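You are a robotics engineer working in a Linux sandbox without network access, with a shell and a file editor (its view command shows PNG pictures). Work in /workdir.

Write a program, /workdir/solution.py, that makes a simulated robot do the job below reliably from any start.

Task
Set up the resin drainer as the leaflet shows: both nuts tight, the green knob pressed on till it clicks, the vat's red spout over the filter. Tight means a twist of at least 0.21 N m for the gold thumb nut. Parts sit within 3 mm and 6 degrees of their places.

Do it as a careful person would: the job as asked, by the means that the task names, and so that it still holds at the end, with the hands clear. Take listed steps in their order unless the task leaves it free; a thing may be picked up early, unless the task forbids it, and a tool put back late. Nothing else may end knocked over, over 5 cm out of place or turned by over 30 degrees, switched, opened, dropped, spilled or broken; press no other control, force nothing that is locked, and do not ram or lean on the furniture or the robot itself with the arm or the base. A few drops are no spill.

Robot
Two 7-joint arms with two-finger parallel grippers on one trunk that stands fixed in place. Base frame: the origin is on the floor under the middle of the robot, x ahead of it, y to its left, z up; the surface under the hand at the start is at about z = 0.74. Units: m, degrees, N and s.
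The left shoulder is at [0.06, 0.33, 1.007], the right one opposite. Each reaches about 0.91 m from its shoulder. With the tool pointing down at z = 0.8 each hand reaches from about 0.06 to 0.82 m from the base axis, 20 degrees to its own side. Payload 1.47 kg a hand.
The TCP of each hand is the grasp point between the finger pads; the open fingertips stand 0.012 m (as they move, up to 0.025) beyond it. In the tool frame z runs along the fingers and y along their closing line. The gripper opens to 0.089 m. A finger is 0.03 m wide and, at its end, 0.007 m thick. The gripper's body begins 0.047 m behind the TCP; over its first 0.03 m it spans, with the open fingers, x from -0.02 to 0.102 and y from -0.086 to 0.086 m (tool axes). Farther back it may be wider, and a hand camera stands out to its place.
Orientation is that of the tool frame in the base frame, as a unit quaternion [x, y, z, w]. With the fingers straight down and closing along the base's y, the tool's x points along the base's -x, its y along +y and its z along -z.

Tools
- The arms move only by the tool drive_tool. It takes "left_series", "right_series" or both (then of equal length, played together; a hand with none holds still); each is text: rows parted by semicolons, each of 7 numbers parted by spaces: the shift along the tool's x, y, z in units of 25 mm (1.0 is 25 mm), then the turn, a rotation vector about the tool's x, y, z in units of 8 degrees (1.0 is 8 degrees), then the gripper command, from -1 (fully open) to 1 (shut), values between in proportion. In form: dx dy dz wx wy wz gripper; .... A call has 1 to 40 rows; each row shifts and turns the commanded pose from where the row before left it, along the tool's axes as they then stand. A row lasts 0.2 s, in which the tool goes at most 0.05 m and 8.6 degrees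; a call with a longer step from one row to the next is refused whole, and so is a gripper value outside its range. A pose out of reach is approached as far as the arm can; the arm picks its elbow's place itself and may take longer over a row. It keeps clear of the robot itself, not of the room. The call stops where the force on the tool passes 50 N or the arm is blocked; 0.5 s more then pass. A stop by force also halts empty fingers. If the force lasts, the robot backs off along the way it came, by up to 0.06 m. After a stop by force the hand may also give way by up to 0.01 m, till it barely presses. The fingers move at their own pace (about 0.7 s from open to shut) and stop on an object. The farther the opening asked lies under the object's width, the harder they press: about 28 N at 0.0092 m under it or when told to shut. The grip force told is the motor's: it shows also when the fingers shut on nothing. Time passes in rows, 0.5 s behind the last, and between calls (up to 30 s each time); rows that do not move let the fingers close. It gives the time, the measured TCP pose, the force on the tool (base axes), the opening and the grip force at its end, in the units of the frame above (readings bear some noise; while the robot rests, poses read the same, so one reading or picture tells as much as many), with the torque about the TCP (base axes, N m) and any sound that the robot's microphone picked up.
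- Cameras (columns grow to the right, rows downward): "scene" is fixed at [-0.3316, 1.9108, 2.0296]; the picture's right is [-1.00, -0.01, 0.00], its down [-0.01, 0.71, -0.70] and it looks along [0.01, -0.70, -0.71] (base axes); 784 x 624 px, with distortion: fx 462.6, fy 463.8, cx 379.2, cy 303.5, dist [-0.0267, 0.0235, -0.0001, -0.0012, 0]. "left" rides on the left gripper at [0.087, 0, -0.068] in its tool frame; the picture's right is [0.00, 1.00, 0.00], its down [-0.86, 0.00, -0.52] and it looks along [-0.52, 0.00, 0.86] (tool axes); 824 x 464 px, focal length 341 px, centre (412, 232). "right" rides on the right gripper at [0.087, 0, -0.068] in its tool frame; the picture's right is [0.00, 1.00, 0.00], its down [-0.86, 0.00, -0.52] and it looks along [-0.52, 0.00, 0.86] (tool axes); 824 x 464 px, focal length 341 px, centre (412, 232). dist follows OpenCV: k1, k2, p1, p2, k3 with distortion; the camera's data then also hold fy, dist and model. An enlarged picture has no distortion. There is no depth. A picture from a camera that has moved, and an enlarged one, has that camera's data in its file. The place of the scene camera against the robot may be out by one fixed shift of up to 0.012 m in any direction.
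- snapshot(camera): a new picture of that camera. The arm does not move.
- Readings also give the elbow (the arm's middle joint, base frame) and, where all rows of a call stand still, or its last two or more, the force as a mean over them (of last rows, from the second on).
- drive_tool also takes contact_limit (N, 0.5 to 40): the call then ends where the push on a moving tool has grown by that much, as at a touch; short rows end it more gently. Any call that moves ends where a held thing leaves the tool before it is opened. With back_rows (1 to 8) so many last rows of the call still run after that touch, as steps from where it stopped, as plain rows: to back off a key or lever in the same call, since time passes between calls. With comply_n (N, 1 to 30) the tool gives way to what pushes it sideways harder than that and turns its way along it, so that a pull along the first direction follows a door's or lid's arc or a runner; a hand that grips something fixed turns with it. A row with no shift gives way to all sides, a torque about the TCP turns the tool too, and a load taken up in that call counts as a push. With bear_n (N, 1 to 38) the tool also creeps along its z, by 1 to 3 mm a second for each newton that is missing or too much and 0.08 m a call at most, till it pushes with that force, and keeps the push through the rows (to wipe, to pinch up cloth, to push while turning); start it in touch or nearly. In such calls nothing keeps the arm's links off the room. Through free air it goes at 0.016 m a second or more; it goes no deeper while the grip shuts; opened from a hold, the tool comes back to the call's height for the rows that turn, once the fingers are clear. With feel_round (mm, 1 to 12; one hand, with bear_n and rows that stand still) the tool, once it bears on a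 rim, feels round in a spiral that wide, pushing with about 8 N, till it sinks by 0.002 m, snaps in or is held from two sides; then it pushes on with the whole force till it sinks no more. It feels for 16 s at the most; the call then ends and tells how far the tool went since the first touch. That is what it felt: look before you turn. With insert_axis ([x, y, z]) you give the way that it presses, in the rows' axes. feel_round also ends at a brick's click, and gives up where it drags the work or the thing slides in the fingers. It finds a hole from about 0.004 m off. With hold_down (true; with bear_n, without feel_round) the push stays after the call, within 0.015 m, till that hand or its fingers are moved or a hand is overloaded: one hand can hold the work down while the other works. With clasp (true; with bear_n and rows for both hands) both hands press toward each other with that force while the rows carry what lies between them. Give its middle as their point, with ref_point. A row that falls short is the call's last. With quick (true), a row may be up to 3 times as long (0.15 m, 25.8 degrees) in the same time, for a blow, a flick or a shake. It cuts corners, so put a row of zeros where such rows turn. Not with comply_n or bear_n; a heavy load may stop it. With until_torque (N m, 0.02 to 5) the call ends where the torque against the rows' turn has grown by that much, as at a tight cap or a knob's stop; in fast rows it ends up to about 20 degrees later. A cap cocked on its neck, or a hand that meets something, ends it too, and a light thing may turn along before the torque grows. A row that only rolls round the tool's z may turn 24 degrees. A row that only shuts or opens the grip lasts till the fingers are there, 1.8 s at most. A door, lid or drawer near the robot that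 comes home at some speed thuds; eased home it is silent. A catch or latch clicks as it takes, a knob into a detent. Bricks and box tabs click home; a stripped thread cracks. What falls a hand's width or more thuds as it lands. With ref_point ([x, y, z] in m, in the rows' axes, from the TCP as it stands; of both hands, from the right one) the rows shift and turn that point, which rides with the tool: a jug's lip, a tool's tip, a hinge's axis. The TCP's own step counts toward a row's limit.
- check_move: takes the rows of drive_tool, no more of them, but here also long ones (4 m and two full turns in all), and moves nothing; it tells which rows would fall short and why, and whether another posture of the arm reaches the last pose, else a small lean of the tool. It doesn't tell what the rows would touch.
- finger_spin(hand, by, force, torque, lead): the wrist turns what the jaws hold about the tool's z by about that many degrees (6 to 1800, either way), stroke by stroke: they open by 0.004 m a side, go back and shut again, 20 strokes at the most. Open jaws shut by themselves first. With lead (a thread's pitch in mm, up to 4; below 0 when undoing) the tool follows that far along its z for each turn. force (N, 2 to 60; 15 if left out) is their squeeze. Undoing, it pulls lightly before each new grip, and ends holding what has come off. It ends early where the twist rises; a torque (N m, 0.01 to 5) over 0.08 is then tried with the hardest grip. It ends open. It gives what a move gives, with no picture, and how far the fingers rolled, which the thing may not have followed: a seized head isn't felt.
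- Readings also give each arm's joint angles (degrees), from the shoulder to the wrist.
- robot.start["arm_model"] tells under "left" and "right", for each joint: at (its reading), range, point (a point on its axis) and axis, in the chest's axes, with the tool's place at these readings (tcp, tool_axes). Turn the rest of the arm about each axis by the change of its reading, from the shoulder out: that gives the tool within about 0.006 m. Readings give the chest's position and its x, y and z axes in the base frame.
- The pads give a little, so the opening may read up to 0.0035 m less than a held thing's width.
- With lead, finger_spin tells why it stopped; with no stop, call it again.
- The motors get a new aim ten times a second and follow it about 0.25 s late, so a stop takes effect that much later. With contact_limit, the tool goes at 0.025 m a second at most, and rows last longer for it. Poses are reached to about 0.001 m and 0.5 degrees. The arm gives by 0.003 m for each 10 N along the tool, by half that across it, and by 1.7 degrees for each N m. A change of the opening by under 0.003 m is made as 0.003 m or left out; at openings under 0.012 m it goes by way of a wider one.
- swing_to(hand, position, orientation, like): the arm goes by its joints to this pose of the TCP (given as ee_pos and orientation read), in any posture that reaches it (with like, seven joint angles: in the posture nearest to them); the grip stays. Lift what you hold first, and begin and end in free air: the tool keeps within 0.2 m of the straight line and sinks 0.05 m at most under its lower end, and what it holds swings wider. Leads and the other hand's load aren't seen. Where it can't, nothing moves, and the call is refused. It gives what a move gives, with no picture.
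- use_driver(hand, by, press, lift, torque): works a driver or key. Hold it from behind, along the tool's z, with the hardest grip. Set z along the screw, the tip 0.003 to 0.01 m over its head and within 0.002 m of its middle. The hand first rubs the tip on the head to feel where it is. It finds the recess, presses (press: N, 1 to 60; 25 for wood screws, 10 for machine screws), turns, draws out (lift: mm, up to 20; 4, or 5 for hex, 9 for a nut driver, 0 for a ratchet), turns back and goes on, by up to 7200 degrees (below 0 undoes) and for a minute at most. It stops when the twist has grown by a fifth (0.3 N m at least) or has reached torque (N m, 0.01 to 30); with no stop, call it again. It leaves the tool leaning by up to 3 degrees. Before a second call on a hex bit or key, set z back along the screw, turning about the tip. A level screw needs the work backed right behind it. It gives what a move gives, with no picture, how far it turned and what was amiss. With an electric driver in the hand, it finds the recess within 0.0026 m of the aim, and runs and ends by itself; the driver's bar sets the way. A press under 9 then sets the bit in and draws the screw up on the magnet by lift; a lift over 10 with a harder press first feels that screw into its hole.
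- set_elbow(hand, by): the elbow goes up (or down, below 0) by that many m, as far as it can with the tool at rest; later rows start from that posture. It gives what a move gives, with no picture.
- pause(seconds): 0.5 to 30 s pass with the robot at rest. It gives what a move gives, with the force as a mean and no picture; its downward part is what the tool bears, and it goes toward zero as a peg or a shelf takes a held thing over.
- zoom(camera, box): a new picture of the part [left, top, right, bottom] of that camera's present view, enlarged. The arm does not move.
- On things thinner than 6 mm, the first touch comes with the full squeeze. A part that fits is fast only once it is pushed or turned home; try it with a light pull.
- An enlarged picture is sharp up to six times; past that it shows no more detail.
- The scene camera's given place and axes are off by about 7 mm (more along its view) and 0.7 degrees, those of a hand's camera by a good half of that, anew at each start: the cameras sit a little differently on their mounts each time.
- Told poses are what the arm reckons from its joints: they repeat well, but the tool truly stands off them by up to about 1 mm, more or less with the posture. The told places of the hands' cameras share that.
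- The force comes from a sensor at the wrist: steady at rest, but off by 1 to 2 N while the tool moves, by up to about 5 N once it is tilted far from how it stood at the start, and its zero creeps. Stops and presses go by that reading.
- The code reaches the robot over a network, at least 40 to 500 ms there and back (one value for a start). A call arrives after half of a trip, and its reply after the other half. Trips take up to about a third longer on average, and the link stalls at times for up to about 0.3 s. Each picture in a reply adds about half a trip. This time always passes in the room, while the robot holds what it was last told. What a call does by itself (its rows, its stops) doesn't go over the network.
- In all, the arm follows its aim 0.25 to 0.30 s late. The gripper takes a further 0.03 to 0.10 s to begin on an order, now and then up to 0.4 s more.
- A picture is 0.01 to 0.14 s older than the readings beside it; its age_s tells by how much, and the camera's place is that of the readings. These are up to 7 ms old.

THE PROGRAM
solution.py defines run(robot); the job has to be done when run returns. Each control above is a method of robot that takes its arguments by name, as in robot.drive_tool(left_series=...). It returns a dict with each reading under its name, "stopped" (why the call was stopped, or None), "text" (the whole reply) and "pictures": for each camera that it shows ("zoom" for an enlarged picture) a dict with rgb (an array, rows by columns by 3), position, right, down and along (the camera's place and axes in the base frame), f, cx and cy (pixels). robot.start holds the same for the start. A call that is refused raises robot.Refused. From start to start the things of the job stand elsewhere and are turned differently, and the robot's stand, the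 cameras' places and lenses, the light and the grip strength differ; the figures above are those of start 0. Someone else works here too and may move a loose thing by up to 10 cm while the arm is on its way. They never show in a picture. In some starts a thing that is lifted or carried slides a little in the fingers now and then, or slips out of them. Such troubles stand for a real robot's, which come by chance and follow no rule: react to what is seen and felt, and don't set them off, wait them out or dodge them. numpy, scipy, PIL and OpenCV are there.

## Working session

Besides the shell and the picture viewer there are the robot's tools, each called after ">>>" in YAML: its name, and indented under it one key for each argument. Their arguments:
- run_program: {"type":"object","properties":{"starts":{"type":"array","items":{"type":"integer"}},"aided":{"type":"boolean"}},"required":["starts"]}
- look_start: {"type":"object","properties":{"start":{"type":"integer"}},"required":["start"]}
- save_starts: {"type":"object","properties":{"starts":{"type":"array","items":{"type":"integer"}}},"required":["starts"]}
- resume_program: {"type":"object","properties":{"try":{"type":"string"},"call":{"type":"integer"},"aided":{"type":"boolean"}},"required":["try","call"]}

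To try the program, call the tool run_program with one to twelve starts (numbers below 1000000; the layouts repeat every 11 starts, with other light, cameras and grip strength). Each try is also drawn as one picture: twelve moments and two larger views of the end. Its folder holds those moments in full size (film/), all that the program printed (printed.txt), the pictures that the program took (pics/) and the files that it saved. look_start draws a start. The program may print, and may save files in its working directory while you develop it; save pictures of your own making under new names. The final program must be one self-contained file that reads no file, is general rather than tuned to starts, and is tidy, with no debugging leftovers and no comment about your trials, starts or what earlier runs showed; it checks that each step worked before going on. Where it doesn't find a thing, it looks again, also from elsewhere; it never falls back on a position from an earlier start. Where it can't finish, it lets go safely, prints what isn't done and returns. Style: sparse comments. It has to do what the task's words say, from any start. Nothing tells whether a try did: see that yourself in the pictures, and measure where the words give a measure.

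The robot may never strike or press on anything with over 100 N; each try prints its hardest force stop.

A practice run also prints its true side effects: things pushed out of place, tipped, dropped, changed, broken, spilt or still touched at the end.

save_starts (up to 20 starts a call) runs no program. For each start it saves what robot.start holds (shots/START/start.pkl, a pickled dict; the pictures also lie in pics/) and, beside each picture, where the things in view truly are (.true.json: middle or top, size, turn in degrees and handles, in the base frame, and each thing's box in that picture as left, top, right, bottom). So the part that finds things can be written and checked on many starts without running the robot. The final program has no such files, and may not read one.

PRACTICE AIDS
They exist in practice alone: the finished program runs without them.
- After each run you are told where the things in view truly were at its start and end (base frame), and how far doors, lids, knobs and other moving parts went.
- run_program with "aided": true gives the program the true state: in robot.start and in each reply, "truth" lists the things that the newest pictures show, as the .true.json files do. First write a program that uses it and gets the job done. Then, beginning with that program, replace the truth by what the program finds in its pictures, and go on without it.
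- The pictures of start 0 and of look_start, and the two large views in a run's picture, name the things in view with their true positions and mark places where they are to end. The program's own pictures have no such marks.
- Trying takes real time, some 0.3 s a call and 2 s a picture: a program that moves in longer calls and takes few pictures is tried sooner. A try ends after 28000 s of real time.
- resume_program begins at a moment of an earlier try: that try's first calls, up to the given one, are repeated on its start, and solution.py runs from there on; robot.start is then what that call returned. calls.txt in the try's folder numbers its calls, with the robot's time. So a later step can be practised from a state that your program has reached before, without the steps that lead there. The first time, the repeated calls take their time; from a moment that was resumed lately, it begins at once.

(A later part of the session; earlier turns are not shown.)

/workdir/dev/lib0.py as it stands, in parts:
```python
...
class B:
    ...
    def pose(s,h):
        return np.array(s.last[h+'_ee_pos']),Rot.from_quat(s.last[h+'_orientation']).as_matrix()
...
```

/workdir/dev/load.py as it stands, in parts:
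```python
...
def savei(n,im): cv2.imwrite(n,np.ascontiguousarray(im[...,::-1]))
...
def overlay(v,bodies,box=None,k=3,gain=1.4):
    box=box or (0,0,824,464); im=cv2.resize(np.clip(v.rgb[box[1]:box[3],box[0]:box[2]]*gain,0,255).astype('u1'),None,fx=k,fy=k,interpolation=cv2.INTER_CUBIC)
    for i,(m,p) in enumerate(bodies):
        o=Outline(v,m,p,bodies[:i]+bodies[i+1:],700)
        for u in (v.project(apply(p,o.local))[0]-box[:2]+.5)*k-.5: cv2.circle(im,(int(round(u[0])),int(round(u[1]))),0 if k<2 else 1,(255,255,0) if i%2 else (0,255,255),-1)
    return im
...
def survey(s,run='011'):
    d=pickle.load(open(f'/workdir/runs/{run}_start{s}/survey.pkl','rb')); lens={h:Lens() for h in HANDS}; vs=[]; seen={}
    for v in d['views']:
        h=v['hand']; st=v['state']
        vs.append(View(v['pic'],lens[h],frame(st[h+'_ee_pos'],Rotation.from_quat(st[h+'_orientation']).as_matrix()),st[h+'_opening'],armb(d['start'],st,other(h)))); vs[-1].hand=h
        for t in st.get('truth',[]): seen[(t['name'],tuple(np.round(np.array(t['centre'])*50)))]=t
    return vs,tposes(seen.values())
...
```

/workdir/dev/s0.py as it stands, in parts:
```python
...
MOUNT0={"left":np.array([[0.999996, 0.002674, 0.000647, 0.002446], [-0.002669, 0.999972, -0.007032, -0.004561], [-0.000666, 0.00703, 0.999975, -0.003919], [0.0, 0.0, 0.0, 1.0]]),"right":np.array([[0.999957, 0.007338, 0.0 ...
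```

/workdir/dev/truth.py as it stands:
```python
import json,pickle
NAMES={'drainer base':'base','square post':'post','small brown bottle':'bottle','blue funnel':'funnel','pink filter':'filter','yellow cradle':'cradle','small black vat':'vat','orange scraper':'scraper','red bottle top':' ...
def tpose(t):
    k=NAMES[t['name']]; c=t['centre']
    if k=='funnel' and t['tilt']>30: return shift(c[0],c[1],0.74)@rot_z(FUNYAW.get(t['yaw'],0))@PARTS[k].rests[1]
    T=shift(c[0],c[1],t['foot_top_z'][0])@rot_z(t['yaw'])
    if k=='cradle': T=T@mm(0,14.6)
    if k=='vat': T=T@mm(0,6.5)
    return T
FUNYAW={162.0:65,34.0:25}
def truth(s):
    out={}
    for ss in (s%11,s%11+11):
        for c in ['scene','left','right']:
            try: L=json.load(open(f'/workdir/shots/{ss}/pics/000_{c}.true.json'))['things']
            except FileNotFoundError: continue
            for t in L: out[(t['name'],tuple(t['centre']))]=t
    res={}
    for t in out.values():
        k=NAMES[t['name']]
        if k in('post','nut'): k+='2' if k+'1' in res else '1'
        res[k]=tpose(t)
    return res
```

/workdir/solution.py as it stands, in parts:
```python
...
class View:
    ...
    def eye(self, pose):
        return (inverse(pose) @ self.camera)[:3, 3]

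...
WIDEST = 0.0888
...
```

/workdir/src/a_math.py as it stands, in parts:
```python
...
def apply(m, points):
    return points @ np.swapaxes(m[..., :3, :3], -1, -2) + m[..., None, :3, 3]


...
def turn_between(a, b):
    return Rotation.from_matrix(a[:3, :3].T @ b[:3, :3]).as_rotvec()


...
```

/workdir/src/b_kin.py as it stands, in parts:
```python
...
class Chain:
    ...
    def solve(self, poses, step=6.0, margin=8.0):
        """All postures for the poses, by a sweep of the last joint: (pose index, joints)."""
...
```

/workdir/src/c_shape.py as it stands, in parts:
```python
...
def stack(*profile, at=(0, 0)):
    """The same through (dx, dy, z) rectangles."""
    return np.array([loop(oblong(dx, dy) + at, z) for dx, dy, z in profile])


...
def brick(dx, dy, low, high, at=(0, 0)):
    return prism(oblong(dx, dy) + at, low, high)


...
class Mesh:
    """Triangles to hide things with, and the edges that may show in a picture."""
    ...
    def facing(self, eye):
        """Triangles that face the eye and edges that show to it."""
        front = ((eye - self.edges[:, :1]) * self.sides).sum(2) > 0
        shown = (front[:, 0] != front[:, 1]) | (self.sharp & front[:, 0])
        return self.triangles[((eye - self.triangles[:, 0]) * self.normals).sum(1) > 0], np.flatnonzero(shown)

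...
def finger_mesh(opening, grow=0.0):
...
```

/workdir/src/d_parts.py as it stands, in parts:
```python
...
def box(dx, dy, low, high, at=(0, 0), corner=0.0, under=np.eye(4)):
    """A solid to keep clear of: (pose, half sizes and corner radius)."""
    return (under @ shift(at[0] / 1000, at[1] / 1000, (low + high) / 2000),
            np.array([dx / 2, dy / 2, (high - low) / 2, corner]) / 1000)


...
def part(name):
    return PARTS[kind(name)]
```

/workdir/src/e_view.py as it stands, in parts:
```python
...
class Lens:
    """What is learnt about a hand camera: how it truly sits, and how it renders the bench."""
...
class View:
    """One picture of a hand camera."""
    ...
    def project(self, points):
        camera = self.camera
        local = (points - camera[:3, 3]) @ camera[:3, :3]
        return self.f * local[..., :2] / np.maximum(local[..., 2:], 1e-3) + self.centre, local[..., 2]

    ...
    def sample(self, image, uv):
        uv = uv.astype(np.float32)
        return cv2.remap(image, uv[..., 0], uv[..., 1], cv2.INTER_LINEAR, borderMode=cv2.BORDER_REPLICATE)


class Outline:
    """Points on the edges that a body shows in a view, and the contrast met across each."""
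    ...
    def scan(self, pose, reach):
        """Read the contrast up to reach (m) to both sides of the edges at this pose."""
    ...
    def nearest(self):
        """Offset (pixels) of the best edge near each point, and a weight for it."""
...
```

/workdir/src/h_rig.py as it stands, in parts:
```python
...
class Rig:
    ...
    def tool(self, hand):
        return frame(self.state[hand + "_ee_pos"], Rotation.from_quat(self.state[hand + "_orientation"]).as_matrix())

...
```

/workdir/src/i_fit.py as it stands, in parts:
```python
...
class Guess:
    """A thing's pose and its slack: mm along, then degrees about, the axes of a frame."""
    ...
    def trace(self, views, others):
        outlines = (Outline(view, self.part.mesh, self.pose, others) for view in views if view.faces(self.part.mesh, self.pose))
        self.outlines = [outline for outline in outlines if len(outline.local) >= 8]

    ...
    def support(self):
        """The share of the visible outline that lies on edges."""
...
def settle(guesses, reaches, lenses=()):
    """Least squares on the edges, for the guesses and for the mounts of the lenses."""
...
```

```bash
cd /workdir; cat > /tmp/t.py <<'E'
exec(open('/workdir/dev/load.py').read())
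exec(open('dev/s0.py').read())
vs,T=survey(0); ims=[]
for v in (vs[0],vs[3]):
    v.lens.mount=MOUNT0[v.hand]; v.screens=[]
    ims.append(overlay(v,[(finger_mesh(WIDEST),v.tool)],(100,280,724,464),3,2.5))
vs,T=survey(9)
for v in (vs[0],vs[3]):
    v.screens=[]
    ims.append(overlay(v,[(finger_mesh(WIDEST),v.tool)],(100,280,724,464),3,2.5))
savei('/tmp/m.png',np.vstack(ims))
E
python3 /tmp/t.py
```

```text
(no output)
```

View /tmp/m.png

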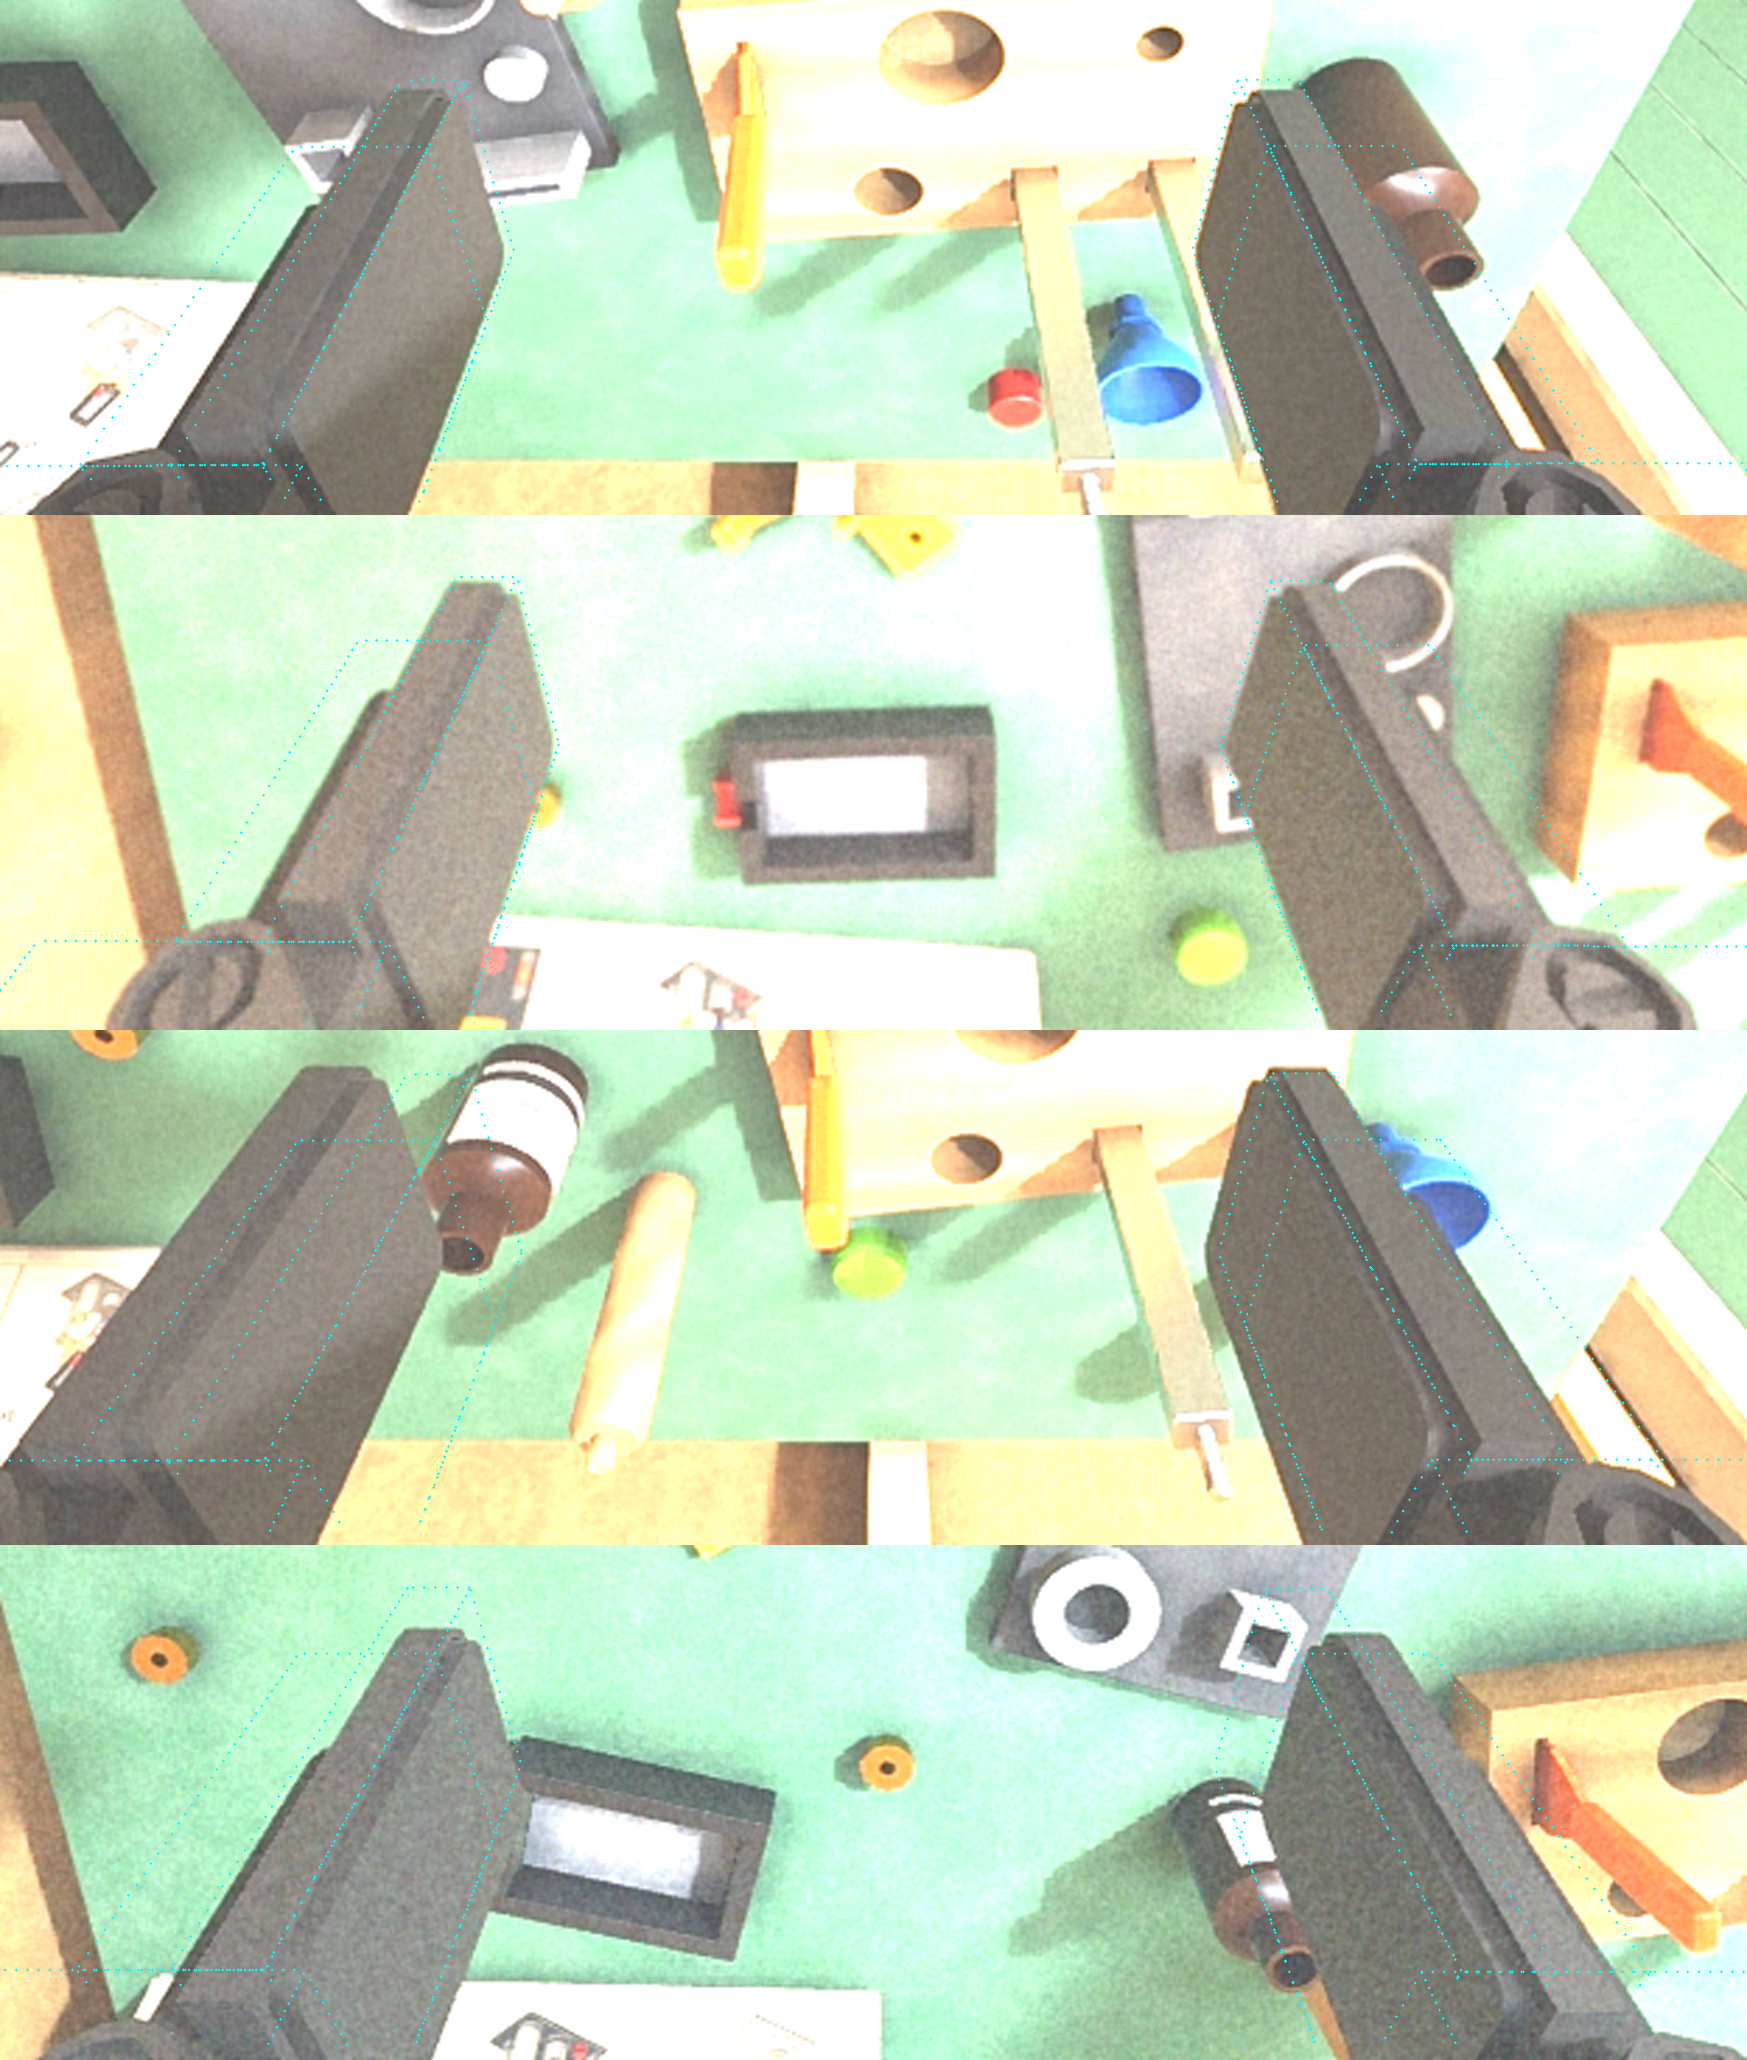

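```bash
cd /workdir; cat > /tmp/t.py <<'E'
exec(open('/workdir/dev/load.py').read())
allowed=np.zeros(CELLS,'f4'); allowed[26:182,20:340]=1
def bodies(P,skip=None): return [(part(n).mesh,p) for n,p in P.items() if n!=skip]
out=[]
for s in range(11):
    if s==9: continue
    vs,T=survey(s); lenses=[vs[0].lens,vs[1].lens]
    G=[Guess(n,T[n],(10,10,0,0,0,5)) for n in T if n not in('leaflet','funnel','scraper','post1','post2','knob')]
    for reaches in ((0.010,0.008,0.006),(0.005,0.004,0.003),(0.003,0.002,0.002),(0.002,0.002,0.0015)):
        for g in G: g.trace(vs,bodies({**T,**{h.name:h.pose for h in G}},g.name))
        settle(G,reaches,lenses)
    print(s,[np.r_[l.mount[:3,3]*1000,np.degrees(turn_between(np.eye(4),l.mount))].round(2) for l in lenses])
    print('   ',' '.join(f'{g.name[:4]} {g.support():.2f}' for g in G), np.mean([(g.pose[:2,3]-T[g.name][:2,3])*1000 for g in G],0), np.std([(g.pose[:2,3]-T[g.name][:2,3])*1000 for g in G],0))
    for l in lenses:
        V=[v for v in vs if v.lens is l]; v=V[0]
        out.append(dict(s=s,rgb=np.max([x.rgb for x in V],0),told=v.told,tool=v.tool,mount=l.mount,f=v.f,centre=v.centre))
pickle.dump(out,open('/tmp/fing.pkl','wb'))
E
python3 /tmp/t.py
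```

```text
0 [array([ 2.73, -3.94, -4.27,  0.41,  0.07, -0.2 ]), array([-3.18, -5.06, -5.36, -0.38,  0.33, -0.48])]
    base 0.85 bott 0.78 filt 0.88 crad 0.88 vat 0.80 cap 0.93 spin 0.80 roll 0.99 nut1 0.81 nut2 0.86 bloc 0.99 [1.123 1.222] [0.437 0.427]
1 [array([ 0.76, -0.34,  4.57,  0.06, -0.07,  0.05]), array([-1.43,  0.53, -1.81, -0.1 , -0.08,  0.28])]
    base 0.85 bott 0.69 filt 0.66 crad 0.88 vat 0.69 cap 0.93 spin 0.91 roll 0.97 nut1 0.64 nut2 0.79 bloc 0.93 [ 1.95  -1.345] [0.638 1.066]
2 [array([ 2.91, -2.13,  2.57,  0.02, -0.25,  0.36]), array([-3.86, -0.39,  5.2 ,  0.3 , -0.08, -0.13])]
    base 0.84 bott 0.85 filt 0.86 crad 0.83 vat 0.81 cap 0.99 spin 0.78 roll 0.96 nut1 0.72 nut2 0.79 bloc 0.97 [-1.728  0.067] [0.318 0.526]
3 [array([-1.45, -0.9 , -5.22, -0.06, -0.01,  0.3 ]), array([ 0.44, -1.59,  2.4 ,  0.06,  0.19, -0.15])]
    base 0.86 bott 0.79 filt 0.88 crad 0.85 vat 0.75 cap 0.91 spin 0.79 roll 0.95 nut1 0.79 nut2 0.79 bloc 0.98 [-0.042  0.008] [0.833 0.578]
4 [array([-0.34, -1.37, -1.43,  0.01,  0.03,  0.44]), array([ 0.98,  0.08, -2.95, -0.29,  0.07,  0.19])]
    base 0.87 bott 0.74 filt 0.83 crad 0.87 vat 0.84 cap 0.85 spin 0.80 roll 0.99 nut1 0.78 nut2 0.84 bloc 0.99 [0.376 0.008] [0.613 0.461]
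5 [array([ 2.29, -2.49,  5.73, -0.21, -0.17, -0.01]), array([ 0.75,  1.2 , 10.5 , -0.45, -0.18, -0.08])]
    base 0.87 bott 0.86 filt 0.90 crad 0.88 vat 0.87 cap 0.91 spin 0.80 roll 1.00 nut1 0.75 nut2 0.78 bloc 0.99 [-0.362  0.787] [0.436 0.417]
6 [array([-2.57, -2.12,  0.37,  0.03,  0.14, -0.14]), array([ 0.56, -2.99,  8.43,  0.26, -0.1 , -0.08])]
    base 0.85 bott 0.81 filt 0.88 crad 0.85 vat 0.81 cap 0.96 spin 0.81 roll 0.97 nut1 0.80 nut2 0.79 bloc 0.99 [-0.126 -1.614] [0.653 0.565]
7 [array([-1.08, -1.18,  8.54,  0.26,  0.1 , -0.2 ]), array([ 1.19, -3.47, -4.75, -0.19, -0.69, -0.19])]
    base 0.89 bott 0.80 filt 0.85 crad 0.89 vat 0.83 cap 0.94 spin 0.81 roll 0.97 nut1 0.78 nut2 0.84 bloc 0.98 [ 0.343 -0.611] [0.266 0.477]
8 [array([-1.39,  1.03,  3.29,  0.05, -0.06, -0.09]), array([ 0.67, -2.06, -0.6 , -0.42,  0.01,  0.24])]
    base 0.86 bott 0.78 filt 0.87 crad 0.84 vat 0.78 cap 0.94 spin 0.74 roll 0.93 nut1 0.78 nut2 0.83 bloc 0.96 [ 0.623 -0.115] [0.292 0.411]
10 [array([ 3.69, -1.32, -4.18,  0.27,  0.39, -0.35]), array([-1.6 , -1.55, -2.05, -0.15,  0.02,  0.12])]
    base 0.84 bott 0.81 filt 0.88 crad 0.85 vat 0.74 cap 0.94 spin 0.80 roll 0.99 nut1 0.78 nut2 0.80 bloc 0.98 [-0.197  0.563] [0.3   0.444]
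```

```bash
cd /workdir; cat > /tmp/t.py <<'E'
exec(open('/workdir/dev/load.py').read())
D=pickle.load(open('/tmp/fing.pkl','rb')); V=[]
for d in D:
    l=Lens(); l.mount=d['mount']; l.green=np.zeros(3,'f4'); t=d['told']
    v=View(dict(rgb=d['rgb'],position=t[:3,3],right=t[:3,0],down=t[:3,1],along=t[:3,2],f=d['f'],cx=d['centre'][0]+.5,cy=d['centre'][1]+.5),l,d['tool'],WIDEST,np.zeros((0,4))); v.screens=[]; V.append(v)
def mesh(p):
    px,pz,py,fx,fz,fy,bx,bz,by,fi=p; P=[]
    for s in (1,-1):
        P+=[brick(2*px,fi-py,-25,pz,(0,s*(py+fi)/2)),brick(2*fx,fy-fi,-25,fz,(0,s*(fy+fi)/2)),brick(2*bx,by-fy,-25,bz,(0,s*(by+fy)/2))]
    return Mesh(*P)
def sil(v,m):
    o=Outline(v,m,v.tool,[],600); uv=v.project(apply(v.tool,o.local))[0]
    mask=np.zeros(v.hue.shape,'u1'); t,z=v.project(apply(v.tool,m.facing(v.eye(v.tool))[0]))
    for c in t.round().astype('i4'): cv2.fillConvexPoly(mask,c,1)
    k=(v.sample(mask,(uv+2.5*o.across)[:,None])!=v.sample(mask,(uv-2.5*o.across)[:,None]))[:,0]
    for a in('edge','share','along','local','across'): setattr(o,a,getattr(o,a)[k])
    return o
p=np.array([14.5,11,44.6,15,11.8,51.4,14,-3,54.5,46.4])
for it in range(8):
    m=mesh(p); ms=[mesh(p+0.01*e) for e in np.eye(10)]; A=[];B=[];W=[];per=[]
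    for v in V:
        o=sil(v,m); o.scan(v.tool,0.003 if it<4 else 0.0015); f,w=o.nearest()
        J=np.stack([(((mm_.edges[o.edge,0]*(1-o.share)+mm_.edges[o.edge,1]*o.share-o.local)@v.tool[:3,:3].T)*o.slope).sum(1)/0.01 for mm_ in ms],1)
        w=w/(1+(f/1.5)**2); A.append(J);B.append(f);W.append(w)
        Jt=o.slope@v.tool[:3,:3]/1000; d=np.linalg.solve(Jt.T*w@Jt,Jt.T*w@f); per.append(np.r_[d,np.sqrt(np.average((f-Jt@d)**2,weights=w))])
    A,B,W=map(np.concatenate,(A,B,W)); p=p+np.linalg.solve(A.T*W@A+np.eye(10)*100,A.T*W@B)
    print(p)
print(np.array(per).T.round(2))
ims=[]
for v in V[:4]:
    o=sil(v,m); box=(150,290,674,464); k=3.5; im=cv2.resize(np.clip(v.rgb[box[1]:box[3],box[0]:box[2]]*1.5,0,255).astype('u1'),None,fx=k,fy=k,interpolation=cv2.INTER_CUBIC)
    for u in (v.project(apply(v.tool,o.local))[0]-box[:2]+.5)*k-.5: cv2.circle(im,(int(round(u[0])),int(round(u[1]))),1,(255,0,0),-1)
    ims.append(im)
savei('/tmp/m.png',np.vstack(ims[:2]))
E
python3 /tmp/t.py
```

```text
[14.449 10.929 44.546 14.8   11.566 51.69  13.582 -2.831 54.554 46.442]
[14.427 10.895 44.517 14.663 11.419 51.885 13.261 -2.742 54.647 46.468]
[14.396 10.871 44.49  14.576 11.33  52.022 12.963 -2.662 54.765 46.535]
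[14.376 10.85  44.474 14.475 11.321 52.148 12.667 -2.594 54.907 46.471]
[14.377 10.865 44.472 14.404 11.34  52.241 12.535 -2.551 54.98  46.445]
[14.375 10.876 44.47  14.343 11.353 52.315 12.412 -2.54  55.057 46.436]
[14.366 10.876 44.464 14.296 11.385 52.374 12.296 -2.519 55.131 46.455]
[14.366 10.882 44.463 14.246 11.431 52.432 12.177 -2.5   55.212 46.443]
[[-0.56 -0.34  0.27  0.07 -0.45  0.18 -0.12 -0.03  0.45 -0.16  0.07 -0.2   0.42  0.89 -0.83  0.65 -0.64 -0.44  0.1  -0.26]
 [-0.01  0.38 -0.58 -0.13 -0.05 -0.12 -0.4  -0.37  0.2   0.36  0.36  0.36 -0.35 -0.21 -0.5   0.3   0.19  0.35  0.51  0.59]
 [-0.3   0.23 -0.07 -0.04  0.2   0.35 -0.75 -0.4  -0.21 -0.16  0.07  0.11 -0.3  -0.04  0.02 -0.11  0.27 -0.39 -0.25 -0.08]
 [ 0.53  0.86  0.89  1.64  1.34  0.82  0.59  0.81  0.61  0.55  0.64  1.36  1.27  0.69  0.88  0.7   0.71  0.77  1.04  1.06]]
```

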